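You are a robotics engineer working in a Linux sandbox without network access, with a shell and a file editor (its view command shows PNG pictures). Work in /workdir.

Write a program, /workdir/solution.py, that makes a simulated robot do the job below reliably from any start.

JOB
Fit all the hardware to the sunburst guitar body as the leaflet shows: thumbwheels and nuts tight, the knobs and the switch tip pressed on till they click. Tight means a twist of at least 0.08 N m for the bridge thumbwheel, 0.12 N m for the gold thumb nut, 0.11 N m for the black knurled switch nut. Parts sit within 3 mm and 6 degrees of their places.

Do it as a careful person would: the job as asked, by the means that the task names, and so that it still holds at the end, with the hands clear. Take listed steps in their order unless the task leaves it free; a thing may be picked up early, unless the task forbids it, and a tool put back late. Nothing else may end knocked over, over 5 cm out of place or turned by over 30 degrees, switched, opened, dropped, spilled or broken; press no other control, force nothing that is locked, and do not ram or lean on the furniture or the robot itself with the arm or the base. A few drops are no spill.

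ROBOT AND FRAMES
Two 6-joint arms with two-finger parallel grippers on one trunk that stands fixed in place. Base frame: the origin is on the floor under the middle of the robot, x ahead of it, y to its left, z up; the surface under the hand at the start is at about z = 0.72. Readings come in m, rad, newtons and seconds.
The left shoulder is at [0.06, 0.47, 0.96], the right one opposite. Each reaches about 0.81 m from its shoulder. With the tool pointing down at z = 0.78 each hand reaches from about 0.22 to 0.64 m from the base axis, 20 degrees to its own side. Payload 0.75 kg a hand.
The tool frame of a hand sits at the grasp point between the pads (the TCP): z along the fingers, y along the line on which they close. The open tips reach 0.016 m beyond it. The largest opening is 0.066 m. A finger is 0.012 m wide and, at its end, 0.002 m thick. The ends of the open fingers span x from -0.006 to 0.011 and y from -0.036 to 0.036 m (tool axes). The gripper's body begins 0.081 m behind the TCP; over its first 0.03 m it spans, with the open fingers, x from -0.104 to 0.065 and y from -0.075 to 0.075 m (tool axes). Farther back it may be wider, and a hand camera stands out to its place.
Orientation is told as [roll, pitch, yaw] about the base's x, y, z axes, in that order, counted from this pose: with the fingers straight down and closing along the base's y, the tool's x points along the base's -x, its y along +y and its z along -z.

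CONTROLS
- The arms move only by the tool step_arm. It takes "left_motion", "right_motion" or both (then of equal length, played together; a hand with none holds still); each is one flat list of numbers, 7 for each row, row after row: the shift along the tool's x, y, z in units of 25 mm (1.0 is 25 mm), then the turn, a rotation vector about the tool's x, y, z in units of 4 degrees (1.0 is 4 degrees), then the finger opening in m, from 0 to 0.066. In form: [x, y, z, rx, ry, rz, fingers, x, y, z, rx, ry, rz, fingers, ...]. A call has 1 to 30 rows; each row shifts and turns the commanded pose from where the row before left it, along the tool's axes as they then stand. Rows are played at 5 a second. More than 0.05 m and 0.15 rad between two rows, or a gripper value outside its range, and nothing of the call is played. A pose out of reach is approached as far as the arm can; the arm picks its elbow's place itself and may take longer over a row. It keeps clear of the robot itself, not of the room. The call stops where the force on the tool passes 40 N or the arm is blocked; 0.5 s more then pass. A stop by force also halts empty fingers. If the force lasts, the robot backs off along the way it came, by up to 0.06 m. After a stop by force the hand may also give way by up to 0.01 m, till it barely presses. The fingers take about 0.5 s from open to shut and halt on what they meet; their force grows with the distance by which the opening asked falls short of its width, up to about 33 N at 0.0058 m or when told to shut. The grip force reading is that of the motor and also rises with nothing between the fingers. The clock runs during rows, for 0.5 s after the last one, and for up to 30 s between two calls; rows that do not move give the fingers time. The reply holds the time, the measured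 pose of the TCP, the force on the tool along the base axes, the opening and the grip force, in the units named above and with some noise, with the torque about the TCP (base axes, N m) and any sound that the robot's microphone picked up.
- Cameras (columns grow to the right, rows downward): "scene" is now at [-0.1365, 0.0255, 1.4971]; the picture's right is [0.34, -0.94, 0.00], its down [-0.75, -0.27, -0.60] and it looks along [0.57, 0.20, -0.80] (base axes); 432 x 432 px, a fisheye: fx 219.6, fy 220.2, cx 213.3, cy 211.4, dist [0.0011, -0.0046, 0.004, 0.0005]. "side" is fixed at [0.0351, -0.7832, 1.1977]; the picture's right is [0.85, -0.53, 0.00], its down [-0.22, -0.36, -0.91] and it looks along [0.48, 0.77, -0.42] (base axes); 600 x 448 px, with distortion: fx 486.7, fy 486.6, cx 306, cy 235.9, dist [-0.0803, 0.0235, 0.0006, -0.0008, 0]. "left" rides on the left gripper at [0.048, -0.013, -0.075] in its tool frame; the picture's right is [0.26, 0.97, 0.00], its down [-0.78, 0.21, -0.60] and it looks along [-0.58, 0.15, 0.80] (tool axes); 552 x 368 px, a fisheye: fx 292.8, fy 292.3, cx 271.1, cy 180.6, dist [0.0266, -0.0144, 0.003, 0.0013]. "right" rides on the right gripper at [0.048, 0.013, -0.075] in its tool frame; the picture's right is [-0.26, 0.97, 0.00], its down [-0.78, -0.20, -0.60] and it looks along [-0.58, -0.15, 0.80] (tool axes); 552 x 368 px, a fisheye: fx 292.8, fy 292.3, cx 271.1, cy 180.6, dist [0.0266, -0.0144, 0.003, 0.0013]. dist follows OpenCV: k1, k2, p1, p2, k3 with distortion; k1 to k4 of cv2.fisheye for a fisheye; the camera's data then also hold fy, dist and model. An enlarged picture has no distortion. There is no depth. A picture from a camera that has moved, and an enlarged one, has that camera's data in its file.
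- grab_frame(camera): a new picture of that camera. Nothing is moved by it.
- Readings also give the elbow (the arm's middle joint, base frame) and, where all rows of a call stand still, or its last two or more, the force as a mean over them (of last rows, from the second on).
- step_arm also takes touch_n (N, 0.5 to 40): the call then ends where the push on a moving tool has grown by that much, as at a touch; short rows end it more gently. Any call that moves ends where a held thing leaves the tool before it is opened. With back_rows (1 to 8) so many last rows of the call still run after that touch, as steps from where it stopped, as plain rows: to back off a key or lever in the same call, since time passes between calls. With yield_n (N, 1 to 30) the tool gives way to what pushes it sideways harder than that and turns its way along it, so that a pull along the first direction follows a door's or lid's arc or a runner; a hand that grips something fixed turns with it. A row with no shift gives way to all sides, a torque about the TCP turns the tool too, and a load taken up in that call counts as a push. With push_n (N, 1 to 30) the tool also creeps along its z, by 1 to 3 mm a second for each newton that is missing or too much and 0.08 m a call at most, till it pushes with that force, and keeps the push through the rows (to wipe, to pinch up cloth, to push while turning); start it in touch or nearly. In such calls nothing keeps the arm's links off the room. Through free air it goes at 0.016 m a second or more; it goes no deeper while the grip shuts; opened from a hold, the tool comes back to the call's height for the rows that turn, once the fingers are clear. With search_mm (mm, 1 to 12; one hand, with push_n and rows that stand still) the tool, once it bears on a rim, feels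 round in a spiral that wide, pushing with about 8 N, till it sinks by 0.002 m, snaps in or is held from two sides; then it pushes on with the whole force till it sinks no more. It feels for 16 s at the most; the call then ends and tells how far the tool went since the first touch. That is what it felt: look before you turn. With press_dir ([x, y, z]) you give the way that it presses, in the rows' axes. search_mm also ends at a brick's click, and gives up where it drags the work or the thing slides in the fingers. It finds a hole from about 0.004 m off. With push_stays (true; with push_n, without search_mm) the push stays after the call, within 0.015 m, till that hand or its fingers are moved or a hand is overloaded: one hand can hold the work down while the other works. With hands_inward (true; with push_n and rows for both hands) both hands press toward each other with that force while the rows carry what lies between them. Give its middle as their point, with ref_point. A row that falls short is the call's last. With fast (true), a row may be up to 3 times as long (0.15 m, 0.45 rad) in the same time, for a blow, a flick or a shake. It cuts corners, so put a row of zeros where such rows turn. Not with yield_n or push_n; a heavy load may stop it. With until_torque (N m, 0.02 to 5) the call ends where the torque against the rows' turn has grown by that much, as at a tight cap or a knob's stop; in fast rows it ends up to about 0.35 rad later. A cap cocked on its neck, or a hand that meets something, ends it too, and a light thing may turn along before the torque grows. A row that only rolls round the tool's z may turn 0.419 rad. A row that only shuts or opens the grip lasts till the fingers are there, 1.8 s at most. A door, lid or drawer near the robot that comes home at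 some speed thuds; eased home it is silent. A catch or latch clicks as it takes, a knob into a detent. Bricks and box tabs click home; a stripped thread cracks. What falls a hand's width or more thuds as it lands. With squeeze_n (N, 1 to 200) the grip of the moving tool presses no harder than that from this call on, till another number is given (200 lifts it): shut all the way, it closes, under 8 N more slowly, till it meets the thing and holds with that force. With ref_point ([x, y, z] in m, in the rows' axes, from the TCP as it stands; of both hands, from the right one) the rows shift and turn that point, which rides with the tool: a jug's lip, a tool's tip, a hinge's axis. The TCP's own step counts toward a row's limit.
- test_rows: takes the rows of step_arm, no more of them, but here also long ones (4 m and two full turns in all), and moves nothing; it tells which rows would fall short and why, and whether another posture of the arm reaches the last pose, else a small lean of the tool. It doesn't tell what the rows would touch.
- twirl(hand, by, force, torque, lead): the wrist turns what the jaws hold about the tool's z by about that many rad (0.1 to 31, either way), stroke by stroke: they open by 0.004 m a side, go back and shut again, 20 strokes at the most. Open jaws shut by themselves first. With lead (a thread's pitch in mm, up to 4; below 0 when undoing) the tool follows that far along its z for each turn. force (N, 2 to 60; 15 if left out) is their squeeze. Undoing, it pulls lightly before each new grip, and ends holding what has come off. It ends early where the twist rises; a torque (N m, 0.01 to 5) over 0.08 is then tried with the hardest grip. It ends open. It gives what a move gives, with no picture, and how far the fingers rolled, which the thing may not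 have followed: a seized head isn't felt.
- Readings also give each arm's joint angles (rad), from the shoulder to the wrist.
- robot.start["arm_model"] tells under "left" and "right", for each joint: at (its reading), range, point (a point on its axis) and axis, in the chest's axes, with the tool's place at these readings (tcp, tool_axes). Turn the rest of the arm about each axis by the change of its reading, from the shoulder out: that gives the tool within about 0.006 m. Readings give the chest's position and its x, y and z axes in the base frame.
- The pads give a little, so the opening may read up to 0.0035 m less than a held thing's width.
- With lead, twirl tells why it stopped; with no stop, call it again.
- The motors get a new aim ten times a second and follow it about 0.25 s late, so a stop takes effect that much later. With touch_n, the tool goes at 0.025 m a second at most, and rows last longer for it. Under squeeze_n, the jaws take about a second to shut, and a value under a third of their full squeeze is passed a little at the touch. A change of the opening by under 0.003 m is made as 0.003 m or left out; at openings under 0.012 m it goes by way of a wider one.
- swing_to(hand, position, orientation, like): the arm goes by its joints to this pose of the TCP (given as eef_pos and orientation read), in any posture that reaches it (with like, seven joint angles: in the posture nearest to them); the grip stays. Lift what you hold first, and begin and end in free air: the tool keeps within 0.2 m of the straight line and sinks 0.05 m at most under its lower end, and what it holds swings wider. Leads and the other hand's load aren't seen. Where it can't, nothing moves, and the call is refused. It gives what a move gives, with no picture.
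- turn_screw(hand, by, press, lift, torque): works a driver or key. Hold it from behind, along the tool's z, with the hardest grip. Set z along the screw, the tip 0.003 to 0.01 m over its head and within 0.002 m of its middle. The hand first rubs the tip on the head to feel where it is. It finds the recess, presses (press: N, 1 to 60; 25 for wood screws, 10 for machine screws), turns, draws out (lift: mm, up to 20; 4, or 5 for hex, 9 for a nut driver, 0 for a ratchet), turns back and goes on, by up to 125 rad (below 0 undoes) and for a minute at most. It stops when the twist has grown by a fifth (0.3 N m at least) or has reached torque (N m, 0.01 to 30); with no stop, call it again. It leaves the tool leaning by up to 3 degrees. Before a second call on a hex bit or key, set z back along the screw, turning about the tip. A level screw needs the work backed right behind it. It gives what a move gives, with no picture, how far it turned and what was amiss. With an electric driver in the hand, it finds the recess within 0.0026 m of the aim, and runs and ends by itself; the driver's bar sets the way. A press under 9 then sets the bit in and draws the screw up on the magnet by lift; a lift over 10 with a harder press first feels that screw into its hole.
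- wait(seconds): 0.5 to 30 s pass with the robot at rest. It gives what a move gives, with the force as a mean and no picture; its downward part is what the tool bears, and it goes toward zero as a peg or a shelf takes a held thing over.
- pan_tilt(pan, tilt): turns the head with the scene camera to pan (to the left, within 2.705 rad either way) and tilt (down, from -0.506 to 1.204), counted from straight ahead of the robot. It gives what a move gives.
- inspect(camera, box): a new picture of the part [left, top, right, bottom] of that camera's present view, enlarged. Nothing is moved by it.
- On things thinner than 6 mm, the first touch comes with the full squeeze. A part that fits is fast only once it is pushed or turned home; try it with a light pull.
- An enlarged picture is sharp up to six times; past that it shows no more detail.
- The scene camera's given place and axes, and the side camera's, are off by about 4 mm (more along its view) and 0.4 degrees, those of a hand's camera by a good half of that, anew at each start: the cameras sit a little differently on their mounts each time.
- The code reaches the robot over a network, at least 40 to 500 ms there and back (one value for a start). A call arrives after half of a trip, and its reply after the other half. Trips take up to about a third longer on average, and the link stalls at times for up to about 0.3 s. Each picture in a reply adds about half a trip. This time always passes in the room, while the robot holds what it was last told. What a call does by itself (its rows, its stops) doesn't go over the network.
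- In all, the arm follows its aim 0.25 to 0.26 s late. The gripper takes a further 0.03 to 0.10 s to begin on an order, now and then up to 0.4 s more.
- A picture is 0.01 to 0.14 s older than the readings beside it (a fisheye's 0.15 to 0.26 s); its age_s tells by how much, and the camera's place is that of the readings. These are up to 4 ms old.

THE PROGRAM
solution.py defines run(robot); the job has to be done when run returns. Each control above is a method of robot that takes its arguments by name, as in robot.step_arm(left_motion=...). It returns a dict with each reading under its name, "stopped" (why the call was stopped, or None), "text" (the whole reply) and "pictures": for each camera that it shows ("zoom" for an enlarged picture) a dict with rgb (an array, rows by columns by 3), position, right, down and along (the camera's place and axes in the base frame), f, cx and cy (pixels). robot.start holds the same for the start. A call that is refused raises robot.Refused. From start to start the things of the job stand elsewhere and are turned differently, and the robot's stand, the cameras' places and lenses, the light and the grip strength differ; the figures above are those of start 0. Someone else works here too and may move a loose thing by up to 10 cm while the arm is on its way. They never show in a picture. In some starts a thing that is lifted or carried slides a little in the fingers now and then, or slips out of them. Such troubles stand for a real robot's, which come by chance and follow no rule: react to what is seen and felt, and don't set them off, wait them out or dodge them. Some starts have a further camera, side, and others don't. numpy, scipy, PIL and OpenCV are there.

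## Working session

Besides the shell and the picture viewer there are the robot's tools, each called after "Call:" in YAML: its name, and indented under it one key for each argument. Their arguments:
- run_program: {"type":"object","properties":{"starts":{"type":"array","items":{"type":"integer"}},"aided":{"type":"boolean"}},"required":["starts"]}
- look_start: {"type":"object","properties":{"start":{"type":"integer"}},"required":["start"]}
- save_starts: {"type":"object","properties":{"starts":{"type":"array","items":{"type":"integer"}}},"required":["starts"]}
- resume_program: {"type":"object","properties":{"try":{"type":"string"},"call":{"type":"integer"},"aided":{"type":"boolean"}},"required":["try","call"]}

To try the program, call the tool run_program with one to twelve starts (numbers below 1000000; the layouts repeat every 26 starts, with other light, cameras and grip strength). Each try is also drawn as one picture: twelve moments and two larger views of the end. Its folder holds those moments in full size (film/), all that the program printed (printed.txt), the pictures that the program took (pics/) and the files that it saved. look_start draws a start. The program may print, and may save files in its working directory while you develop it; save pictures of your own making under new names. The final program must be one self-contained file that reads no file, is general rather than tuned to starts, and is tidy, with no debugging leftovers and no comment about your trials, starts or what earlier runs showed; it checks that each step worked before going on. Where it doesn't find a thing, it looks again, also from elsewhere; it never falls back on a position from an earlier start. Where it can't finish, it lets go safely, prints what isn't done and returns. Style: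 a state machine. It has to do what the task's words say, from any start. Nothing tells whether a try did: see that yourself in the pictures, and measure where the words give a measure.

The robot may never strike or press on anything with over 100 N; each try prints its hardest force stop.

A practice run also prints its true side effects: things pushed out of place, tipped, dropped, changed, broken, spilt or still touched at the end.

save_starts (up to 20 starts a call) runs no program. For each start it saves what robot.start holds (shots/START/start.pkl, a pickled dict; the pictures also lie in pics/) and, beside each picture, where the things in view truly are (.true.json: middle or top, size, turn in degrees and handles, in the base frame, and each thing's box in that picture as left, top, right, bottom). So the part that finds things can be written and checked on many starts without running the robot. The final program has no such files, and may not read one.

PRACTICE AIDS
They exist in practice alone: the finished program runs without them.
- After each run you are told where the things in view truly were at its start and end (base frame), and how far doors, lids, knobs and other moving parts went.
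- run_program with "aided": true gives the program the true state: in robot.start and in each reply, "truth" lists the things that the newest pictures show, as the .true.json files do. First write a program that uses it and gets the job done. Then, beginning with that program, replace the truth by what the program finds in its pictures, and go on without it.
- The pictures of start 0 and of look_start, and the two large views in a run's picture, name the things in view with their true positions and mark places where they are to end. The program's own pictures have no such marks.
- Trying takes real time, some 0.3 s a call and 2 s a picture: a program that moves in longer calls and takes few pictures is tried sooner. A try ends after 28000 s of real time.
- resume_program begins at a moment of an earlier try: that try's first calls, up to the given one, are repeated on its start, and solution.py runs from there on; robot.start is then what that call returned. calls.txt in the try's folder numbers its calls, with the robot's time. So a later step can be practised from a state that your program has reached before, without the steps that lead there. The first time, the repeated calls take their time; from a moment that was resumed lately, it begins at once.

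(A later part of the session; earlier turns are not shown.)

```bash
cd /workdir; grep -l "STATE PRESS" runs/018*/log.txt; f=$(grep -l "STATE PRESS" runs/018*/log.txt | head -1); sed -n '/STATE INSERT .* knob/,/STATE CHECK/p' $f | grep -v -e update -e ^picture | cut -c1-150 | head -70; head -c 1500 runs/018_start13/calls.txt; ls dev
```

```text
runs/018_start10/log.txt
runs/018_start2/log.txt
runs/018_start8/log.txt
STATE INSERT amber knob tries 1 real 384 cpu 37.8 pic 39
R t 176 rows 18 miss [  1.6  -2.2  -3.6 -10.3  -3.6   0.4] F [ -5.  -10.6   0.5] Mz 0.00 gap 22.4   
R t 177 rows 2 miss [ 1.8  0.7  1.6 -0.5 -6.2  3.3] F [0.7 0.7 1.7] Mz 0.02 gap 22.4   
STATUS xyz [ 1.7  1.5 34.7] axis [-0.5 -0.3] yaw 60.2 q 0.991
R t 179 rows 5 miss [-1.2  0.5 -0.2  5.2 -1.7 -4.5] F [0.1 1.4 1.1] Mz 0.03 gap 22.4   
STATUS xyz [-1.6 -0.2 19.6] axis [-0.1 -0.1] yaw 59.9 q 0.888
R t 181 rows 3 miss [ 0.2  0.1 -1.2 -2.1  7.8 -5.6] F [ -5.5 -10.4   0.2] Mz 0.01 gap 22.4   
STATUS xyz [-0.  -0.1 14.4] axis [0.5 0.2] yaw 59.7 q 0.859
R t 186 rows 18 touch [ 0.  -0.9 -4.4  1.7  0.   1.2] F [ 7.2 16.1 -3.7] Mz 0.00 gap 22.4   
STATUS xyz [ 0.1 -0.9  5.2] axis [0.1 0.1] yaw 60.1 q 0.738
R t 187 rows 2 touch [ 0.1 -0.8 -1.4 -1.9  1.8  1.1] F [ 3.8  6.6 -1.5] Mz -0.02 gap 22.4   
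STATUS xyz [ 0.1 -0.9  5.6] axis [0.4 0.5] yaw 60.1 q 0.782
STATE PRESS amber knob tries 1 real 445 cpu 38.5 pic 45
R t 189 rows 3 touch [ 0.3 -0.7 -0.7  2.4 -0.8  1.6] F [-3.7 -7.2  5.1] Mz 0.01 gap 22.4   
R t 190 rows 2 touch [ 0.3 -0.7  0.6  2.3 -0.8  1.5] F [-2.6 -5.3  6.2] Mz 0.00 gap 22.4   
R t 191 rows 2 touch [ 0.3 -0.7  1.8  2.3 -0.8  1.5] F [-2.4 -5.5  6.6] Mz 0.00 gap 22.4   
R t 192 rows 2 touch [ 0.3 -0.7  3.1  2.3 -0.8  1.5] F [-2.6 -5.9  7.3] Mz -0.01 gap 22.4   
R t 193 rows 2 touch [ 0.4 -0.6  4.3  2.3 -0.8  1.5] F [-4.7 -7.6  9.6] Mz 0.02 gap 22.4   
R t 194 rows 2 touch [ 0.4 -0.6  5.5  2.3 -0.8  1.5] F [-4.1 -8.3  9.9] Mz 0.01 gap 22.4   
R t 196 rows 2 touch [ 0.5 -0.6  6.7  2.3 -0.8  1.5] F [ -5.2 -10.4  10.9] Mz 0.01 gap 22.4   
R t 197 rows 2 touch [ 0.5 -0.5  7.9  2.3 -0.8  1.5] F [ -5.1 -11.3  12.7] Mz 0.01 gap 22.4   
R t 198 rows 2 touch [ 0.4 -0.4  9.1  2.3 -0.8  1.5] F [ -8.5 -18.2  13.7] Mz 0.02 gap 22.4   
R t 199 rows 2 touch [ 0.6 -0.3 10.2  3.1 -1.2  3.6] F [ -8.7 -16.6  15.4] Mz 0.06 gap 22.4   
R t 201 rows 6 touch [ 0.2 -0.9  1.2  0.9 -3.2  0.3] F [ 0.5  0.2 -4.2] Mz 0.02 gap 22.4   
STATE RELEASE amber knob tries 1 real 515 cpu 38.5 pic 45
R t 202 rows 1 touch [ 0.3  0.6  3.8  5.9 -1.1 -2. ] F [-1.9 -2.4 -2.5] Mz 0.00 gap 30.4   
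R t 204 rows 6 miss [-0.7 -1.8 -5.  -9.5  3.4 -2.4] F [ 0.7  2.4 -3.4] Mz 0.02 gap 30.4   
STATE CHECK amber knob tries 1 real 521 cpu 38.5 pic 45
1 5.1 s step_arm
2 8.5 s step_arm
3 9.8 s pan_tilt
4 9.9 s grab_frame
5 10.3 s inspect
6 15.7 s step_arm
7 15.8 s grab_frame
8 16.2 s inspect
9 19.8 s step_arm
10 19.9 s grab_frame
11 24.5 s step_arm
12 24.7 s grab_frame
13 28.5 s step_arm
14 28.6 s grab_frame
15 35.4 s step_arm
16 37.6 s step_arm
17 37.8 s grab_frame
18 43.2 s step_arm
19 44.2 s step_arm
20 49.3 s step_arm
21 49.4 s grab_frame
22 49.8 s inspect
23 53.4 s step_arm
24 53.6 s grab_frame
25 58.1 s step_arm
26 58.3 s grab_frame
27 62.1 s step_arm
28 62.2 s grab_frame
29 69.1 s step_arm
30 71.3 s step_arm
31 71.5 s grab_frame
32 76.3 s step_arm
33 77.3 s step_arm
34 77.5 s grab_frame
35 77.7 s inspect
36 79.3 s step_arm
37 80.5 s step_arm
38 80.7 s grab_frame
39 81.0 s inspect
40 82.9 s step_arm
41 84.0 s step_arm
42 84.1 s grab_frame
43 84.4 s inspect
44 86.2 s step_arm
45 87.2 s step_arm
46 87.4 s grab_frame
47 87.6 s inspect
48 90.4 s step_arm
49 91.5 s step_arm
50 95.3 s step_arm
51 96.4 s step_arm
52 96.5 s grab_frame
53 96.8 s inspect
54 98.4 s step_arm
55 99.4 s step_arm
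56 99.6 s grab_frame
57 99.8 s inspect
58 101.6 s step_arm
59 102.7 s step_arm
60 102.8 s grab_frame
61 103.0 s inspect
62 105.0 s step_arm
63 106.1 s step_arm
64 106.2 s grab_frame
65 106.5 s inspect
66 139.6 s step_arm
67 140.6 s step_arm
68 144.5 s step_arm
69 145.5 s step_arm
70 145.7 s grab_frame
71 145.9 s inspect
72 151.5 s step_arm
73 152.6 s step_arm
74 152.7 s grab_frame
75 152.9 s inspect
76 161.6 s step_arm
77 163.6 s step_arm
7ba0.py
base0.py
build.py
cam.py
det.py
dete.py
exp.py
exp2.py
go.sh
hits.py
kfit.py
kin.py
lag.py
lg.sh
lib.py
mk.sh
mont.py
mstat.py
plan.py
sel.pkl
shapefit.py
sub.py
v.py
v0.py
```

```bash
cd /workdir; sed -n '/STATE INSERT switch nut/,/STATE RECOVER/p' runs/018_start2/log.txt | grep -v -e update -e ^picture | cut -c1-210 | head -90
```

```text
STATE INSERT switch nut tries 1 real 411 cpu 33 pic 40
R t 202 rows 32 miss [ -2.2  -2.5  -6.  -14.8   3.   -7.6] F [-7.4 -5.4  0.4] Mz 0.00 gap 16   
R t 203 rows 32 miss [ -0.8  -3.3  -6.4 -25.1   8.   -1.4] F [-7.8 -5.4  0.3] Mz 0.02 gap 16   
R t 204 rows 2 miss [  1.6   1.2   2.7   4.5 -10.9  -2.8] F [1.6 1.6 2.5] Mz 0.02 gap 16   
STATUS xyz [ 0.9  0.6 29.8] axis [-0.2 -0.6] yaw 0.77 q 0.786
R t 208 rows 5 miss [ 0.5  0.  -0.1  5.2 -4.2  4.4] F [1.1 0.8 2.2] Mz -0.01 gap 16   
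STATUS xyz [ 0.7  0.2 16.2] axis [-0.3 -0.3] yaw 0.253 q 0.736
R t 210 rows 5 miss [-0.6 -0.7 -1.1 -0.2  3.2  3. ] F [-5.6 -3.7  1. ] Mz 0.00 gap 16   
STATUS xyz [-0.8 -0.4 10.6] axis [0.1 0. ] yaw 0.205 q 0.735
R t 213 rows 7 touch [-0.4 -0.1  2.3 -1.9  1.7 -4.7] F [-11.3  -8.4   6.4] Mz -0.01 gap 16   
STATUS xyz [-0.8 -0.2  8.6] axis [0.2 0.1] yaw -0.256 q 0.72
R t 216 rows 5 miss [-1.  -0.2 -0.5 -8.1  8.3 -6.5] F [-1.6 -1.8 -3.4] Mz 0.01 gap 16   
STATUS xyz [ 0.1 -0.  11.4] axis [0.3 0.4] yaw -0.393 q 0.728
R t 219 rows 7 touch [ 1.2  0.9  3.5  0.7 -2.1  0.4] F [-0.9 -1.1  7.6] Mz -0.02 gap 16   
STATUS xyz [ 1.  1. 10.] axis [-0. -0.] yaw 0.0322 q 0.738
R t 221 rows 5 miss [ 1.3  1.2 -0.6  3.7 -1.8  2.7] F [ 5.9  4.7 -3.9] Mz 0.03 gap 16   
STATUS xyz [ 1.4  1.3 10.9] axis [ 0.1 -0.3] yaw 0.153 q 0.706
R t 224 rows 7 touch [ 0.6  0.1  2.6  1.4 -2.2 -1.8] F [-1.7 -0.6  5.7] Mz -0.03 gap 15.7   
STATUS xyz [-1.  -0.2  8.7] axis [0.6 0.3] yaw -0.101 q 0.711
R t 227 rows 5 miss [-0.9 -0.3 -1.4 -1.8  6.   0.3] F [ 6.4  4.9 -3.3] Mz 0.03 gap 15.7   
STATUS xyz [-0.7 -0.2 10.2] axis [0.3 0.1] yaw 0.0207 q 0.774
R t 229 rows 6 touch [-0.2 -0.   2.   0.1 -0.1  0.2] F [0.3 0.1 6.3] Mz -0.03 gap 15.7   
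STATUS xyz [-0.6 -0.2  8.3] axis [0.1 0.1] yaw 0.0226 q 0.793
R t 237 rows 36 touch [-0.3 -0.4  2.4  2.3 -1.1  5.5] F [5.9 5.1 0.7] Mz 0.05 gap 15.7  {'until_torque': 0.2} 
R t 239 rows 36 touch [-0.8 -0.4  2.3  0.6 -3.   3.1] F [5.8 4.1 0.2] Mz -0.03 gap 15.7  {'until_torque': 0.2} 
STATE RELEASE switch nut tries 1 real 622 cpu 34.4 pic 51
R t 240 rows 1 touch [-0.5 -0.5  2.4 -0.9 -6.8  2.8] F [ 5.5  3.5 -1.9] Mz -0.02 gap 24.6   
R t 242 rows 6 miss [-1.1 -1.4 -1.9 -3.1 -0.6  0.2] F [ 2.   0.8 -4.2] Mz 0.02 gap 24.6   
STATE CHECK switch nut tries 1 real 629 cpu 34.4 pic 51
CHECK switch nut seen True q 0.718 xyz [0.7 0.2 8.6] axis [0.1 0.7] yaw 0.023 fastened False
STATE REGRIP switch nut tries 2 real 635 cpu 34.7 pic 53
PLAN switch nut right from body [ 86.9 -90.7   8.6] lean 0.681 cost 2.5 2.58 tilt 0 exact True skew 0 gap 24.3 arc 288
R t 251 rows 47 miss [ 0.3  0.5  1.8 -0.2  3.8 -5.5] F [-8.3 -5.2 -0.3] Mz -0.01 gap 24.6   
R t 255 rows 47 miss [ 0.6  0.2  2.  -0.2  3.   0.6] F [-2.1 -1.2  1.6] Mz -0.02 gap 24.6   
R t 256 rows 2 miss [ 1.   1.3  3.1  3.7 -5.6  2.5] F [2.  2.  2.3] Mz -0.03 gap 24.6   
R t 260 rows 7 miss [-2.1 -2.1 -4.  -7.9  6.4 -6.3] F [-5.6 -2.9  1.7] Mz -0.01 gap 24.6   
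grasp miss [-2.1 -2.9  4.1]
R t 261 rows 2 miss [0.2 0.5 1.4 3.4 2.  5.6] F [-6.5 -4.5  2.1] Mz 0.00 gap 24.6   
grasp miss [0.3 0.5 1.6]
R t 263 rows 2 miss [ 1.   1.   1.6  5.5 -1.2  5.2] F [ 0.  -0.7  2.8] Mz -0.02 gap 24.6   
grasp miss [1.  0.9 1.5]
R t 265 rows 2 miss [ 0.3  1.1 -0.1 -3.5 -7.2 -2.6] F [1.5 1.2 2.1] Mz -0.01 gap 24.6   
grasp miss [0.1 1.2 0. ]
R t 268 rows 2 touch [ 0.3 -0.6 -0.4 -2.3 -0.8 -3.1] F [-0.2 -1.4  3.1] Mz 0.00 gap 16   
STATE SCREW switch nut tries 2 real 679 cpu 35.7 pic 58
R t 274 rows 36 touch [-0.8  0.6  0.1  1.1  0.9  5.6] F [ 7.3  5.7 -1. ] Mz 0.03 gap 16  {'until_torque': 0.2} 
R t 276 rows 36 touch [-0.4  0.6  0.2  6.8 -1.1  0.3] F [ 4.4  2.2 -4.1] Mz 0.01 gap 16  {'until_torque': 0.2} 
R t 278 rows 1 touch [-0.3 -0.1 -0.1  2.8 -2.  -8.7] F [ 9.8  6.  -2.8] Mz 0.00 gap 24   
R t 282 rows 18 miss [ 0.4 -0.3 -0.4  0.2  1.2 -7.1] F [ 8.9  6.3 -2.5] Mz -0.01 gap 24  {'fast': True} 
STROKE turned 288 stiff False z 6.83 [ 0.1 -0. ] idle 0 q 0.697
R t 284 rows 1 miss [ 0.1 -0.8 -0.1  3.3 -4.5 -0.4] F [ 7.4  4.6 -2.2] Mz -0.04 gap 24   
R t 286 rows 2 touch [-0.5 -0.   0.2 -0.5 -2.7  6.7] F [ 3.7  3.3 -0.1] Mz -0.01 gap 15.7   
R t 293 rows 36 touch [-1.3 -0.2  0.3 -3.   3.8 10.8] F [ 6.4  5.4 -0.3] Mz 0.07 gap 15.7  {'until_torque': 0.2} 
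R t 295 rows 36 touch [-0.9  0.   0.5  0.7  0.7 13.5] F [7.8 5.4 0.8] Mz 0.06 gap 15.7  {'until_torque': 0.2} 
R t 296 rows 1 touch [-0.7 -0.4  0.6 -0.7 -4.4  0.3] F [ 5.   3.8 -3. ] Mz 0.03 gap 24.6   
R t 300 rows 17 miss [ 0.1 -0.9 -0.1 -2.4  1.5  4.9] F [ 8.2  5.9 -1.9] Mz -0.02 gap 24.6  {'fast': True} 
STROKE turned 287 stiff False z 6.04 [ 0.1 -0. ] idle 0 q 0.681
R t 302 rows 1 miss [-1.1 -0.1  0.2 -3.6  3.  -2.2] F [ 6.1  4.5 -1.9] Mz 0.01 gap 24.6   
R t 304 rows 2 touch [-0.5 -0.3  0.2 -1.4  1.2 -1.1] F [5.7 3.  0.4] Mz 0.02 gap 16   
R t 311 rows 36 touch [-0.4 -0.3  0.6  4.6 -1.7  6.8] F [ 4.5  3.8 -0.6] Mz 0.07 gap 16  {'until_torque': 0.2} 
R t 313 rows 36 touch [-0.6 -0.1  0.5  5.1 -4.2  2.4] F [ 4.4  3.4 -0.7] Mz 0.05 gap 16  {'until_torque': 0.2} 
R t 314 rows 1 touch [-0.7  0.4  0.7  7.9 -5.2  2.3] F [ 7.3  4.9 -1.9] Mz 0.02 gap 23.7   
R t 319 rows 17 miss [-0.2  1.5 -0.9  5.6 -5.6 -7.3] F [ 4.9  3.1 -3.9] Mz -0.03 gap 23.7  {'fast': True} 
STROKE turned 288 stiff False z 5.31 [ 0.1 -0. ] idle 0 q 0.634
R t 321 rows 1 miss [-1.4 -1.3  0.4 -5.9  5.6  3.4] F [-8.  -4.9  0.5] Mz -0.04 gap 23.7   
R t 322 rows 2 touch [-0.7  0.3  0.5 -2.3  2.3  3.4] F [-7.8 -4.2  0.4] Mz -0.05 gap 15.7   
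R t 329 rows 36 touch [-0.6 -0.7  1.4  4.   5.5  9.5] F [ 3.5  2.  -1.7] Mz 0.04 gap 15.7  {'until_torque': 0.2} 
R t 331 rows 36 touch [-0.8 -0.8  1.2  0.6  4.3 16.5] F [ 5.7  3.9 -0.2] Mz 0.09 gap 15.7  {'until_torque': 0.2} 
R t 332 rows 1 touch [ 0.3  0.2  1.5  4.7 -3.7  5.1] F [ 5.3  3.8 -2.6] Mz 0.04 gap 24.6   
R t 337 rows 17 miss [ 0.5 -0.7  0.9  6.4 -3.4  7.1] F [ 7.8  6.9 -2.4] Mz 0.06 gap 24.6  {'fast': True} 
STROKE turned 287 stiff False z 4.58 [ 0.1 -0. ] idle 0 q 0.671
R t 338 rows 1 miss [-2.   0.   1.  -5.9 -2.   0.4] F [-5.6 -4.5  1. ] Mz 0.02 gap 24.6   
R t 340 rows 2 touch [ 0.2  0.  -0.1 -0.9  2.   0.1] F [-8.7 -6.1  1.5] Mz 0.00 gap 15.7   
R t 347 rows 36 touch [-0.1 -0.6  1.2  3.  12.1  4.9] F [1.9 1.7 1.5] Mz 0.03 gap 15.7  {'until_torque': 0.2} 
R t 349 rows 36 touch [-0.4 -0.1  1.1  0.3  8.2  5.9] F [3.9 3.  1.8] Mz 0.06 gap 15.7  {'until_torque': 0.2} 
R t 350 rows 1 touch [ 0.1  0.4  1.2  5.5  3.1 -2.4] F [ 2.6  1.5 -1.8] Mz 0.01 gap 24.6   
R t 355 rows 17 miss [ 1.3  0.5 -0.8  4.1  1.8 -2.9] F [ 4.8  2.2 -2.4] Mz -0.01 gap 24.6  {'fast': True} 
STROKE turned 288 stiff False z 3.72 [ 0.1 -0. ] idle 0 q 0.628
R t 356 rows 1 miss [ 0.7 -0.1 -0.2 -0.4  4.4 -1.5] F [ 9.4  6.4 -2.8] Mz -0.01 gap 24.6   
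R t 358 rows 2 touch [ 0.3  0.   0.3 -2.4 -1.2 -1.7] F [8.  4.7 0. ] Mz 0.01 gap 15.7   
R t 365 rows 36 touch [-1.7  1.3  0.4 -4.6  1.9 11.6] F [9.6 6.8 0.2] Mz 0.06 gap 15.7  {'until_torque': 0.2} 
R t 367 rows 36 touch [-0.6  1.2  0.5  3.2 -5.7  7. ] F [6.4 4.1 0.5] Mz 0.01 gap 15.7  {'until_torque': 0.2} 
R t 368 rows 1 touch [-0.5  0.8  0.7  0.5 -7.   5. ] F [ 7.   5.9 -3.6] Mz 0.00 gap 24.6   
R t 372 rows 17 miss [ 0.6 -1.1 -0.1 -0.3 -8.1  1.7] F [ 7.3  5.  -2.6] Mz 0.01 gap 24.6  {'fast': True} 
STROKE turned 288 stiff False z 2.98 [ 0.1 -0. ] idle 0 q 0.623
R t 374 rows 1 miss [-1.3 -0.7  0.3  0.6  1.7 -0.1] F [-7.8 -5.6  0.1] Mz 0.02 gap 24.6   
R t 376 rows 2 touch [-0.8  0.1  0.5 -0.7  2.7  0. ] F [-6.2 -5.3  1.7] Mz -0.03 gap 15.7   
R t 384 rows 36 touch [ 1.9 -5.   1.5 -9.6  2.5 16.1] F [7.8 3.5 0.4] Mz 0.16 gap 15.7  {'until_torque': 0.2} 
R t 386 rows 36 touch [  5.4 -11.8   1.4 -11.5  10.7 202.5] F [-4.3 -2.5 -0.6] Mz -0.02 gap 0 stopped in row 5 (right hand): the held thing left the tool; the commanded pose is now the measured one {'until_torq
MISHAP SCREW stopped in row 5 (right hand): the held thing left the tool; the commanded pose is now the measured one
```

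```bash
cd /workdir; grep -e until_torque -e STROKE -e "^STATE" -e MISHAP -e ^PLAN runs/018_start7/log.txt | sed -n '/STATE PLAN thumb nut/,$p' | sed -e "s/{'until.*//" -e 's/stopped in row/row/' -e 's/(right hand): the torque grew.*/TORQUE/' | cut -c1-140 | head -75
```

```text
STATE PLAN thumb nut tries 0 real 540 cpu 38.5 pic 54
PLAN thumb nut right from board [-184.6 -363.4   -9. ] lean 1.29 cost 0.251 6.58 tilt 10 exact True skew 0 gap 27.8 arc 0
STATE PICK thumb nut tries 1 real 542 cpu 39.6 pic 54
STATE CARRY thumb nut tries 1 real 592 cpu 40.3 pic 59
STATE PLAN thumb nut tries 1 real 631 cpu 40.8 pic 62
PLAN thumb nut left from body [-100.   10.    0.] lean 0 cost 1.16e-05 3.15 tilt 0 exact True skew 0 gap 27.8 arc 0
STATE PICK thumb nut tries 2 real 632 cpu 41.5 pic 62
STATE CARRY thumb nut tries 2 real 677 cpu 42.3 pic 67
STATE INSERT thumb nut tries 2 real 679 cpu 42.5 pic 68
L t 300 rows 36 touch [ 0.1 -0.6  1.8  3.9 -2.3  4.3] F [ 4.1 -5.3  2.3] Mz 0.08 gap 14.3  
L t 302 rows 36 touch [-0.  -0.6  1.8  3.6  1.3  6.2] F [ 1.  -1.5  0.4] Mz 0.06 gap 14.3  
STATE RELEASE thumb nut tries 2 real 831 cpu 43.5 pic 79
STATE CHECK thumb nut tries 2 real 836 cpu 43.5 pic 79
STATE REGRIP thumb nut tries 3 real 839 cpu 43.7 pic 81
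PLAN thumb nut left from body [-41.5 148.7  21. ] lean 0.338 cost 3.15 3.15 tilt 0 exact True skew 0 gap 23.8 arc 282
STATE SCREW thumb nut tries 3 real 875 cpu 44.7 pic 85
L t 329 rows 36 touch [-0.4 -1.  -0.7 -0.1 -1.8 -4. ] F [ 3.1 -4.1 -3.3] Mz -0.01 gap 14.3  
L t 331 rows 36 touch [-0.5 -0.8 -0.7  1.7 -0.5 -3.7] F [ 1.3 -3.1 -2.4] Mz -0.03 gap 14.3  
STROKE turned 282 stiff False z 20.41 [ 0. -0.] idle 0 q 0.712
L t 345 rows 36 touch [-0.3 -0.1  0.7 -3.7  1.1  0.8] F [ 2.4 -2.1 -2.9] Mz 0.05 gap 14.6  
L t 346 rows 36 touch [-0.1 -0.   0.8 -4.2  0.7  2.3] F [ 2.3 -3.1 -2.8] Mz -0.02 gap 14.6  
STROKE turned 282 stiff False z 19.91 [-0. -0.] idle 0 q 0.704
L t 360 rows 36 touch [ 0.6  0.1  1.2  1.5  1.1 -1.3] F [ 4.5 -5.2 -0.6] Mz -0.04 gap 15.1  
L t 362 rows 36 touch [ 0.6 -0.1  1.1 -0.5  1.5  3. ] F [ 4.  -5.1 -1. ] Mz 0.01 gap 15.1  
STROKE turned 282 stiff False z 19.21 [-0. -0.] idle 0 q 0.698
L t 376 rows 36 touch [ 0.  -0.1  0.5 -3.7  0.1  3.2] F [ 1.3 -2.1  0.5] Mz 0.03 gap 14.6  
L t 378 rows 36 touch [-0.1 -0.1  0.6 -2.6  2.   0.5] F [ 2.4 -2.6  0.2] Mz 0.01 gap 14.6  
STROKE turned 282 stiff False z 18.57 [-0.  0.] idle 0 q 0.724
L t 392 rows 36 touch [-1.2 -1.6 -0.4 -0.9 -2.9 -0.1] F [ 4.  -5.4 -2.4] Mz -0.01 gap 14.3  
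L t 394 rows 36 touch [-1.7 -0.6 -0.4  2.1  0.5  5. ] F [ 1.8 -1.2 -3.2] Mz 0.01 gap 14.3  
STROKE turned 282 stiff False z 17.86 [-0. -0.] idle 0 q 0.715
L t 407 rows 36 touch [ 0.4  0.4  1.4 -1.  -1.4 11.2] F [ 3.3 -4.3 -3.2] Mz 0.02 gap 14.3  
L t 409 rows 36 touch [ 0.4  0.5  1.3 -2.8 -0.5  4.6] F [ 4.1 -5.2 -1.3] Mz 0.00 gap 14.3  
STROKE turned 282 stiff False z 17.37 [-0.  0.] idle 0 q 0.697
L t 423 rows 36 touch [-0.1 -0.5  0.3 -3.3 -3.3  6.4] F [ 6.6 -6.   0.4] Mz 0.09 gap 14.3  
L t 425 rows 36 touch [ 0.7 -0.4  0.2 -4.6 -3.4  5.9] F [ 4.8 -5.9  1. ] Mz 0.01 gap 14.6  
STROKE turned 282 stiff False z 16.79 [-0. -0.] idle 0 q 0.698
L t 435 rows 36 touch [    4.      4.6     1.5    -4.6     1.3 -2621.2] F [ 2.6 -2.9  2.1] Mz 0.02 gap 14.3 row 4 (left hand): the torque gr
STROKE turned 25.2 stiff True z 16.58 [-0. -0.] idle 0.64 q 0.693
L t 443 rows 36 touch [  10.5    5.7    0.5    6.5   -2.9 2844.1] F [ 3.8 -2.5  2.5] Mz -0.02 gap 14.3 row 12 (left hand): the torque grew b
STROKE turned 72.1 stiff True z 16.64 [-0. -0.] idle 2.1 q 0.664
L t 459 rows 36 touch [-2.9 -2.   1.2 -2.9  0.7 -1.6] F [ 0.7 -1.3  0.1] Mz 0.04 gap 14.8  
L t 461 rows 36 touch [-6.6  0.6  1.  11.3 13.  10. ] F [-2.8  0.1  1.5] Mz 0.23 gap 14  
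STROKE turned 282 stiff False z 16.28 [-0. -0.] idle 0 q 0.685
L t 480 rows 36 touch [-2.  -1.9  0.6 -1.4  2.1 10.2] F [ 2.2 -3.9 -1.5] Mz 0.08 gap 14.8  
L t 482 rows 36 touch [ 1.4 -0.   0.5 -2.9 -0.6  7.6] F [ 4.1 -5.6 -2.8] Mz 0.04 gap 14.8  
STROKE turned 282 stiff False z 16.12 [-0.  0.] idle 5.11 q 0.69
L t 500 rows 36 touch [-1.6 -2.   0.3 -2.4  6.9  4.8] F [ 4.9 -6.3 -0.1] Mz 0.09 gap 14.8  
L t 502 rows 36 touch [ 0.  -0.4  0.7  0.5  2.5 13. ] F [ 2.4 -3.7  0.4] Mz 0.03 gap 14.8  
STROKE turned 281 stiff False z 15.96 [-0.  0.] idle 10.2 q 0.694
L t 516 rows 36 touch [  10.    -5.8    4.4  -32.3    0.5 1829.7] F [ 1.3 -2.4 -0.9] Mz 0.03 gap 0 row 17 (left hand): the held thing left t
MISHAP SCREW row 17 (left hand): the held thing left the tool; the commanded pose is now the measured one
STATE RECOVER thumb nut tries 4 real 1747 cpu 47.2 pic 97
STATE SEARCH thumb nut tries 5 real 1752 cpu 47.2 pic 97
STATE PLAN thumb nut tries 5 real 2664 cpu 157 pic 191
PLAN thumb nut right from board [  54.7 -432.8   -0. ] lean 0.258 cost 0.0272 6.18 tilt 0 exact True skew 0 gap 27.8 arc 0
STATE PICK thumb nut tries 6 real 2665 cpu 158 pic 191
STATE CARRY thumb nut tries 6 real 2706 cpu 158 pic 195
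STATE PLAN thumb nut tries 6 real 2742 cpu 158 pic 198
PLAN thumb nut left from body [-100.   10.    0.] lean 0 cost 1.02e-05 3.15 tilt 0 exact True skew 0 gap 27.8 arc 0
STATE PICK thumb nut tries 7 real 2743 cpu 159 pic 198
STATE CARRY thumb nut tries 7 real 2794 cpu 160 pic 202
STATE INSERT thumb nut tries 7 real 2796 cpu 160 pic 203
MISHAP INSERT row 9 (left hand): the force on the tool passed its limit at 46 N (the readings are from after the stop); the commanded pose i
STATE RECOVER thumb nut tries 8 real 2954 cpu 161 pic 213
STATE CARRY thumb nut tries 8 real 2967 cpu 161 pic 215
STATE INSERT thumb nut tries 8 real 2969 cpu 161 pic 216
MISHAP INSERT row 8 (left hand): the force on the tool passed its limit at 42 N (the readings are from after the stop); the commanded pose i
STATE RECOVER thumb nut tries 9 real 3099 cpu 162 pic 226
STATE CARRY thumb nut tries 9 real 3112 cpu 162 pic 228
STATE INSERT thumb nut tries 9 real 3114 cpu 162 pic 229
MISHAP INSERT row 7 (left hand): the force on the tool passed its limit at 40 N (the readings are from after the stop); the commanded pose i
STATE RECOVER thumb nut tries 10 real 3213 cpu 163 pic 237
STATE CARRY thumb nut tries 10 real 3224 cpu 163 pic 239
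STATE INSERT thumb nut tries 10 real 3226 cpu 163 pic 240
```

```bash
cd /workdir; for f in runs/018*/log.txt; do if grep -q "STATE SCREW thumbwheel" $f; then echo $f; grep -e until_torque -e STROKE -e "^STATE" -e MISHAP -e ^PLAN -e TORQUE -e "torque grew" $f | sed -n '/STATE INSERT thumbwheel/,/STATE NEXT/p' | sed -e "s/{'until.*//" -e 's/stopped in row/row/' -e 's/(right hand): the torque grew.*/TORQUE/' | cut -c1-140 | head -40; fi; done
```

```text
runs/018_start0/log.txt
STATE INSERT thumbwheel tries 2 real 475 cpu 48.9 pic 45
L t 234 rows 36 touch [-0.3 -1.5  3.9 -5.9 -5.   1.2] F [-7.   4.7  6. ] Mz 0.01 gap 16.8  
L t 236 rows 36 touch [-0.2 -1.3  3.7  0.5 -3.1  4.7] F [-6.8  5.6  5.5] Mz -0.02 gap 16.8  
STATE RELEASE thumbwheel tries 2 real 608 cpu 49.9 pic 53
STATE CHECK thumbwheel tries 2 real 618 cpu 49.9 pic 53
STATE REGRIP thumbwheel tries 3 real 622 cpu 50.1 pic 55
PLAN thumbwheel left from body [-36.7 101.9   6.4] lean 1 cost 1.54 1.54 tilt 0 exact True skew 0 gap 26.1 arc 282
STATE SCREW thumbwheel tries 3 real 654 cpu 51 pic 58
L t 265 rows 36 touch [ 0.1  0.1  0.9 -0.3  4.5  2.4] F [ 0.2 -0.6 -2.6] Mz 0.00 gap 16.5  
L t 267 rows 36 touch [ 0.3 -0.4  0.6 -2.8 -1.3  9.7] F [ 5.2 -6.  -2.1] Mz 0.06 gap 16.5  
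STROKE turned 281 stiff False z 3.89 [ 0.1 -0.2] idle 0 q 0.768
L t 281 rows 36 touch [-0.6  0.   0.7 -0.8  2.   0.8] F [ 4.3 -3.2  0.4] Mz 0.01 gap 16.5  
L t 283 rows 36 touch [-0.8 -0.1  0.5 -1.6  3.7  4. ] F [ 3.4 -5.   0.2] Mz 0.00 gap 16.5  
STROKE turned 282 stiff False z 3.25 [ 0.1 -0.1] idle 0 q 0.752
L t 298 rows 36 touch [-1.2 -0.3  0.7  3.8  4.1 19.7] F [ 5.  -4.6  0. ] Mz 0.12 gap 16.8  
L t 300 rows 36 touch [  0.1  -0.8   0.7  -3.3   0.7 290.1] F [-1.7 -0.2 -0.8] Mz -0.02 gap 17 row 6 (left hand): the torque grew by the amo
STROKE turned 265 stiff True z 2.66 [ 0.1 -0.1] idle 0 q 0.787
L t 309 rows 36 touch [    1.8     5.8     1.1    -8.7    -5.4 -2292.5] F [ 2.9 -1.9  1.6] Mz -0.10 gap 17.5 row 3 (left hand): the torque g
STROKE turned 6.33 stiff True z 2.63 [ 0.1 -0.1] idle 0.311 q 0.744
L t 315 rows 36 touch [    1.6     5.      0.6    -6.9    -2.  -2284.8] F [ 2.9 -1.9  0.3] Mz -0.13 gap 17.7 row 3 (left hand): the torque g
STROKE turned 5.89 stiff True z 2.77 [ 0.1 -0.1] idle 0.613 q 0.747
STATE RELEASE thumbwheel tries 3 real 872 cpu 52.1 pic 63
STATE CHECK thumbwheel tries 3 real 876 cpu 52.1 pic 63
STATE NEXT thumbwheel tries 3 real 880 cpu 52.3 pic 65
```

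```bash
cd /workdir; cat src/h_find.py src/i_survey.py; cat dev/build.py dev/go.sh dev/sub.py
```

```text
# ---------------------------------------------------------------- finding parts

SURE = 0.56


def at_rest(T, sideways, turn):
    """The covariance, in its own axes, of a part that rests at T on something level."""
    level = np.kron(np.eye(2), T[:3, :3])
    return level.T @ spread(np.array([1, 1, 0.15]) * sideways, np.array([0.1, 0.1, 1]) * turn) @ level


class Tile:
    """A view to search for parts in, with its camera's place on the board and what hides things from it."""

    def __init__(self, world, view):
        self.world, self.view = world, view
        self.place = inv(world.board()) @ world.eye(view)
        self.screens = world.screens(view, parts=[part for part in world.parts if part.fitted])
        self.screens.add(world.body_solids, world.seen_from(view, "body"), -1.5 * MM)

    def eye(self):
        return self.world.board() @ self.place


class Plan:
    """A tile redrawn as if from straight above, with 1 mm to the pixel at one height."""

    def __init__(self, tile, height, size=340):
        self.tile, eye, view = tile, tile.eye(), tile.view
        down, ray = pose(np.diag([1.0, -1.0, -1.0]), eye[:3, 3]), eye[:3, :3] @ view.rays(view.size / 2)
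        self.centre = eye[:3, 3] + ray * (height - eye[2, 3]) / ray[2]
        middle = carry(inv(down), self.centre) / MM
        origin = size / 2 - middle[:2]
        grid = np.dstack([*(np.indices((size, size))[::-1] - origin[:, None, None]), np.full((size, size), middle[2])])
        uv = view.project(grid @ (inv(eye) @ down)[:3, :3].T)
        self.view = View({"rgb": sample(view.smooth, uv, cv2.BORDER_REPLICATE), "f": middle[2], "cx": origin[0],
                          "cy": origin[1], "right": down[:3, 0], "down": down[:3, 1], "along": down[:3, 2],
                          "position": eye[:3, 3]}, "plan")
        points = carry(down, grid.reshape(-1, 3) * MM)
        ground = np.float32(tile.world.support(points).reshape(size, size) - height)
        self.view.pixel_map("edges", 0)[cv2.morphologyEx(ground, cv2.MORPH_GRADIENT, np.ones((7, 7))) > 0] *= 0.25
        backdrop = cv2.medianBlur(np.uint8(np.clip(self.view.smooth, 0, 255)), 51)
        off = (self.view.pixel_map("features", 0) - features(np.float32(backdrop))) / np.float32((0.09, 0.17, 0.13))
        self.foreground = 0.6 - np.exp(-0.5 * dot(off, off))
        self.free = np.uint8(view.inside(uv, 10) & (abs(ground) < 0.016) & (points[:, 0] > NEAR_EDGE).reshape(size, size))

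    def occupy(self, kind, T):
        rim = cv2.convexHull(np.int32(self.view.project(carry(inv(self.view.read) @ T, kind.corners))))
        cv2.fillConvexPoly(self.free, rim, 0)

    def likeness(self, kind, T, level):
        """How well a part's edges and colours fit, for each shift of it from a pose at the centre."""
        view = self.view
        sight, T = Sight(view, kind.shape, None), inv(view.read) @ T
        _, uv, normal, length, _ = sight.edges(T)
        spots, area, colours = sight.patches(T)
        weights = np.c_[normal[:, 0] ** 2 - normal[:, 1] ** 2, 2 * normal.prod(1)] * (length / length.sum())[:, None]
        layers = [(view.pixel_map("edges", level)[..., i], uv, weights[:, i]) for i in (0, 1)]
        layers += [(view.pixel_map(c, level), view.project(spots[colours == c]), 0.6 * area[colours == c] / area.sum())
                   for c in set(colours)]
        if kind.round:
            layers.append((self.foreground, view.project(spots), 0.4 * area / area.sum()))
        half, total = int((1.3 * kind.radius / MM + 8) / 2 ** level), 0.0
        for image, uv, weight in layers:
            kernel = np.zeros((2 * half + 1,) * 2, np.float32)
            cell = np.clip(np.round((uv - view.size / 2) / 2 ** level).astype(int) + half, 0, 2 * half)
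            np.add.at(kernel, (cell[:, 1], cell[:, 0]), weight)
            total = total + cv2.filter2D(image, -1, kernel, borderType=cv2.BORDER_CONSTANT)
        return total

    def rough_poses(self, kind, leaning):
        """The poses at which a part with this lean fits best."""
        level = 0 if kind.round else 1
        turns = np.arange(0, 180, 6) if level else np.arange(0, 360, 15) if math.sin(leaning) > 0.5 else [0]
        poses = [resting(kind, self.centre, turn * DEG, leaning) for turn in turns]
        scores = np.array([self.likeness(kind, T, level) for T in poses])
        best = scores.max(0) * self.free[::2 ** level, ::2 ** level]
        for _ in range(3 + 4 * kind.round):
            row, column = np.unravel_index(best.argmax(), best.shape)
            if best[row, column] < 0.36:
                break
            T = poses[scores[:, row, column].argmax()]
            step = (np.array([column, row]) * 2 ** level - self.view.size / 2) * (1, -1)
            yield shift(*(step * (self.view.read[2, 3] - T[2, 3] - kind.height) / self.view.focus)) @ T
            cv2.circle(best, (int(column), int(row)), int(kind.half[1] / MM * (0.5 if leaning else 1.5)) // 2 ** level, 0, -1)


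def resting(kind, point, turn, leaning):
    """A part's pose with its middle over a point of a level surface."""
    T = pose(rot_z(turn) @ rot_y(leaning), point) @ shift(*-kind.middle)
    return shift(z=point[2] - carry(T, kind.skin)[:, 2].min()) @ T


def rest_guesses(world, kind, T, eye):
    """Ways for a part that is seen about at T to rest there, each with its covariance."""
    top = carry(T, kind.middle) + UP * (kind.height / 2 if lean(T) < 1 else 0)
    bottom = carry(T, kind.skin)[:, 2].min()
    slid = lambda height: shift(*((eye - top) * (height - bottom) / (eye[2] - top[2]))) @ T
    heights = world.support(np.vstack([carry(T, kind.corners), carry(T, kind.middle)]))
    poses = [slid(height) for height in np.unique(heights)]
    if kind.name == "washer":
        poses.append(slid(heights[-1] + PEG_HEIGHT * MM))
    if 1 < lean(T) < 2:
        poses += [turned_about(P, carry(P, kind.middle), UP * math.pi) for P in poses]
    guesses = [(P, at_rest(P, 1.5, 8 if kind.round else 4)) for P in poses]
    if lean(T) < 1 and 4 * MM < np.ptp(heights) < 20 * MM:
        uphill = unit((heights[:-1] - heights[:-1].mean()) @ carry(T, kind.corners) * (1, 1, 0))
        high = slid(heights.max())
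        for angle in (14, 30) if kind.round else (8, 20):
            tipped = turned_about(high, carry(high, kind.middle), np.cross(uphill, UP) * angle * DEG)
            guesses.append((world.settled(kind, tipped), spread(1.5, 6)))
    return guesses


def spill(sight, kind, x):
    """How much of what surrounds a part's outline has the part's own colour."""
    T = sight.place(x)
    rim = cv2.convexHull(np.float32(sight.view.project(carry(T, kind.skin))))[:, 0]
    path = outline(rim[::1 + len(rim) // 12].astype(float), 2.5 * MM * sight.view.focus[0] / T[2, 3], 6.0)
    path = path[sight.view.inside(path[:, :2])]
    if not len(path):
        return 0.0
    f = features(sample(sight.view.smooth, path[:, :2]))
    return np.average(np.maximum(colour_likeness(f, kind.colour) - colour_likeness(f, WOOD), 0), weights=path[:, 4])


def oddness(world, kind, T):
    """How unlikely it is that a part rests in a pose: sunk in, afloat, overhanging or off its foot."""
    points, middle = carry(T, kind.skin), carry(T, kind.middle)[None]
    sunk = (world.support(points, -3) - points[:, 2]).max() > 3.5 * MM
    afloat = (points[:, 2] - world.support(points, 3)).min() > 3.5 * MM
    overhanging = lean(T) < 4 * DEG and T[2, 3] - world.support(middle, 4)[0] > 5 * MM
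    return 0.15 * (sunk or (afloat or overhanging) and kind.name != "washer") + kind.unusual(lean(T))


class Find:
    """A part fitted to the tiles that show it, and how well it explains them."""

    def __init__(self, tiles, kind, T, cov):
        self.kind, self.pose, sights, shown = kind, T, [], []
        for tile in tiles:
            seen, at = inv(tile.eye()) @ T, 6 + 2 * len(sights)
            if tile.view.inside(tile.view.project(seen[:3, 3]), -20):
                sight = Sight(tile.view, kind.shape, lambda x, seen=seen, at=at: shift(*x[at:at + 2]) @ seen @ nudge(x[:6]),
                              tile.screens, 0.15 * MM)
                share = sight.edges(seen)[3].sum() / Sight(tile.view, kind.shape, None).edges(seen, -300)[3].sum()
                if share > 0.55:
                    sights.append(sight)
                    shown.append(share ** 2)
        self.views, self.quality, self.merit, self.examined = sum(shown), 0.0, -1.0, False
        if sights:
            prior = np.eye(6 + 2 * len(sights)) * (0.8 * MM) ** 2
            prior[:6, :6] = kind.visible(cov)
            x, _ = refine(sights, np.zeros(len(prior)), prior, None, (7, 4))
            fits = [sight.quality(x) - 0.6 * spill(sight, kind, x) for sight in sights]
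            self.pose = T @ nudge(x[:6])
            self.quality = (np.dot(fits, shown) + 0.4 * 0.35) / (self.views + 0.4) - oddness(tiles[0].world, kind, self.pose)
            self.merit = (self.quality - 0.35) * kind.radius ** 0.4
            self.fits, self.sights, self.x = fits, sights, x  #D

    def overlaps(self, solids):
        inner = self.kind.middle + 0.6 * (np.vstack([self.kind.corners, self.kind.middle]) - self.kind.middle)
        return solids.distance(carry(self.pose, inner)).min() < 0


def best_set(finds, wanted):
    """The finds that explain the most without overlapping, and without more of a kind than are wanted."""
    finds = sorted(finds, key=lambda find: -find.merit)
    hulls = [Solids().add([find.kind.hull], find.pose) for find in finds]
    clash = np.array([[find.overlaps(hull) for hull in hulls] for find in finds]).reshape(len(finds), len(finds))
    clash |= clash.T

    def greedy(chosen):
        for i, find in enumerate(finds):
            if sum(finds[j].kind is find.kind for j in chosen) < wanted[find.kind] and not clash[i, chosen].any():
                chosen.append(i)
        return chosen

    best = greedy([])
    for i, find in enumerate(finds):
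        if i not in best and wanted[find.kind] > 0:
            other = greedy([i] + [j for j in best if not clash[i, j] and finds[j].kind is not find.kind])
            best = max(best, other, key=lambda chosen: sum(finds[j].merit for j in chosen))
    return [finds[i] for i in best]


def finds_of(kind, tiles, plans, thorough):
    """Fits a kind of part wherever a plan suggests it; if thorough, in every lean and after a finer search."""
    world, leans = tiles[0].world, sorted(kind.leans, key=kind.unusual)
    for leaning, plan in [(leaning, plan) for leaning in (leans if thorough else leans[:1]) for plan in plans]:
        tile = plan.tile
        for T in plan.rough_poses(kind, leaning) if plan.free.mean() > 0.04 else ():
            if thorough and kind.round:
                seen = inv(tile.eye()) @ T
                sight = Sight(tile.view, kind.shape, lambda x: seen @ nudge(x), tile.screens)
                T = T @ nudge(search(sight, np.zeros(6), kind.visible(at_rest(T, 4 if leaning else 2.5, 10)), 0.6, 90))
            guesses = rest_guesses(world, kind, T, tile.eye()[:3, 3])
            if max(Find([tile], kind, *guess).quality for guess in guesses[:4]) > 0.33:
                find = max((Find(tiles, kind, *guess) for guess in guesses), key=lambda find: find.quality)
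                for other in plans if find.quality > (0.76 if kind.radius < 0.02 else 0.58) and find.views > 1.3 else ():
                    other.occupy(kind, find.pose)
                yield find


def take_stock(world, tiles, kinds, thorough=False):
    """Searches tiles for some kinds of parts, and brings the world's loose parts up to date."""
    plans = [Plan(tile, frame[2, 3]) for tile in tiles for frame in (world.board(), world.body())]
    finds = []
    for part in world.loose():
        T = part.find.pose = world.pose_of(part)
        again = Find(tiles, part.kind, T, at_rest(T, 1.5, 3))
        finds.append(again if again.views > 0.8 else part.find)
    for kind, T in [(part.kind, world.pose_of(part)) for part in world.parts if part.fitted] + [
            (find.kind, find.pose) for find in finds if find.kind not in kinds and find.quality > SURE]:
        for plan in plans:
            plan.occupy(kind, T)
    for kind in kinds:
        finds += finds_of(kind, tiles, plans, thorough)
    world.parts, world.tracked = [part for part in world.parts if part.fitted], None
    taken = Solids().add(world.fittings.solids, world.body(), 2 * MM)
    for part in world.parts:
        taken.add([part.kind.hull], world.pose_of(part))
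    wanted = {kind: COUNTS[kind.name] - sum(part.kind is kind for part in world.parts) for kind in KINDS.values()}
    for find in best_set([find for find in finds if find.quality > 0.44 and not find.overlaps(taken)], wanted):
        parent = "body" if find.pose[2, 3] > world.body()[2, 3] - 0.02 else "board"
        world.parts.append(Part(find.kind, parent, inv(world.frame(parent)) @ find.pose, find))
    world.finds = finds  #D


def doubtful(world):
    """The kinds of which too few parts have been found for sure."""
    sure = [part.kind for part in world.parts if part.fitted or part.find.quality > SURE]
    return [kind for kind in KINDS.values() if sure.count(kind) < COUNTS[kind.name]]


# ---------------------------------------------------------------- looking

def zoom_box(world, camera, eye, points, least=92, margin=1.15):
    """A square of a camera's picture that holds the points."""
    wide = world.wide[camera]
    uv = wide.project(carry(inv(eye), np.array(points)))
    low, high = uv.min(0), uv.max(0)
    side = int(np.clip(margin * (high - low).max(), least, wide.size.min()))
    corner = np.clip((low + high - side) / 2, 0, wide.size - side).astype(int)
    return [int(v) for v in (*corner, *(corner + side))]


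def ball(centre, radius):
    return centre + radius * np.vstack([np.eye(3), -np.eye(3)])


class Head:
    def __init__(self, robot, world):
        self.robot, self.world = robot, world
        self.read = world.wide["scene"].read

    def turn_to(self, point):
        away = point - self.read[:3, 3]
        pan, tilt = math.atan2(away[1], away[0]), math.atan2(-away[2], math.hypot(*away[:2]))
        self.robot.pan_tilt(pan=float(pan), tilt=float(min(tilt, 1.2)))
        self.world.loosen("head", [0.3 * MM] * 3 + [0.15 * DEG] * 3)
        return self.picture()

    def picture(self, points=None):
        if points is None:
            reply = self.robot.grab_frame(camera="scene")
        else:
            reply = self.robot.inspect(camera="scene", box=zoom_box(self.world, "scene", self.read, points, 72, 1.0))
        view = self.world.view(next(iter(reply["pictures"].values())), "scene")
        self.read = view.read
        keep_picture(view, self.world)  #D
        return view


def viewpoint(arm, point, distance, turn=0.0, tilt=0.0):
    """A pose in reach whose camera sees a point ahead of the fingers."""
    T = hand_pose(point, arm.bearing(point) + turn, tilt)
    T[:3, 3] -= T[:3, :3] @ (arm.world.mount[arm.side][:3, 3] + distance * unit(np.array([-0.3, 0, 1])))
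    while arm.chain.stretch(T) > 0.57:
        T[:2, 3] += 0.01 * unit(arm.chain.shoulder[:2] - T[:2, 3])
    return T


def park_pose(arm):
    return hand_pose((0.33, math.copysign(0.62, arm.chain.shoulder[1]), 1.03), 0.0)


def calibrate(arm):
    """Learns an arm's joint offsets and its camera's mount from the fingers and the body."""
    world, own = arm.world, math.copysign(1, arm.chain.shoulder[1])
    seen, views = 0, []
    for place, distance, turn, tilt in (((0, 0.07), 0.34, 0, 0), ((-0.02, 0.05), 0.27, 70, -10),
                                        ((0, 0.0), 0.24, -20, 28), ((-0.03, 0.1), 0.27, -80, -10),
                                        ((-0.05, 0.07), 0.25, 140, -20)):
        point = carry(world.body(), np.array([place[0], own * place[1], 0]))
        arm.play(arm.sweep(viewpoint(arm, point, distance, own * turn * DEG, tilt * DEG)), rest=1)
        seen += world.take_in(arm.picture())
        if not views:
            views.append(arm.picture([156, 50, 396, 290]))
            sights = [world.finger_sight(views[0])]
            world.update(sights)
            show(sights, world.x, "fingers")  #D
    trace(arm.side, "offsets", world.offsets(arm.side) / DEG, "mount", world.lens(arm.side)[:3, 3] / MM, world.x[world.at[arm.side, "mount"]] * 1e3, "board", world.x[world.at["board"]] * 1e3, "body", world.x[world.at["body"]] * 1e3)  #D
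    return seen >= 3
"""build.py [extra.py] | --final"""
import sys,glob,re
def source(final=False,extra=None):
    files=sorted(glob.glob('/workdir/src/*.py'))
    if final: files=[f for f in files if 'y_debug' not in f]
    s=''.join(open(f).read() for f in files)
    if final: s=''.join(l for l in s.splitlines(True) if not l.rstrip().endswith('#D'))
    if extra: s+='\n\n'+open(extra).read()
    return s
if __name__=='__main__':
    a=sys.argv[1:]; s=source('--final' in a,next((x for x in a if x.endswith('.py')),None))
    compile(s,'solution.py','exec'); open('/workdir/solution.py','w').write(s); print(len(s.splitlines()),'lines')
#!/bin/bash
# go.sh 'DEV dict' [extra code file]
cd /workdir; echo "DEV = $1" > /tmp/devx.py; [ -n "$2" ] && cat $2 >> /tmp/devx.py; python3 dev/build.py /tmp/devx.py; python3 -m pyflakes solution.py 2>/dev/null | head
def sub(f,a,b,n=1):
    f='/workdir/'+f if not f.startswith('/') else f
    s=open(f).read(); assert a in s,(f,a); assert n==0 or s.count(a)==n,(f,a,s.count(a)); open(f,'w').write(s.replace(a,b))
```

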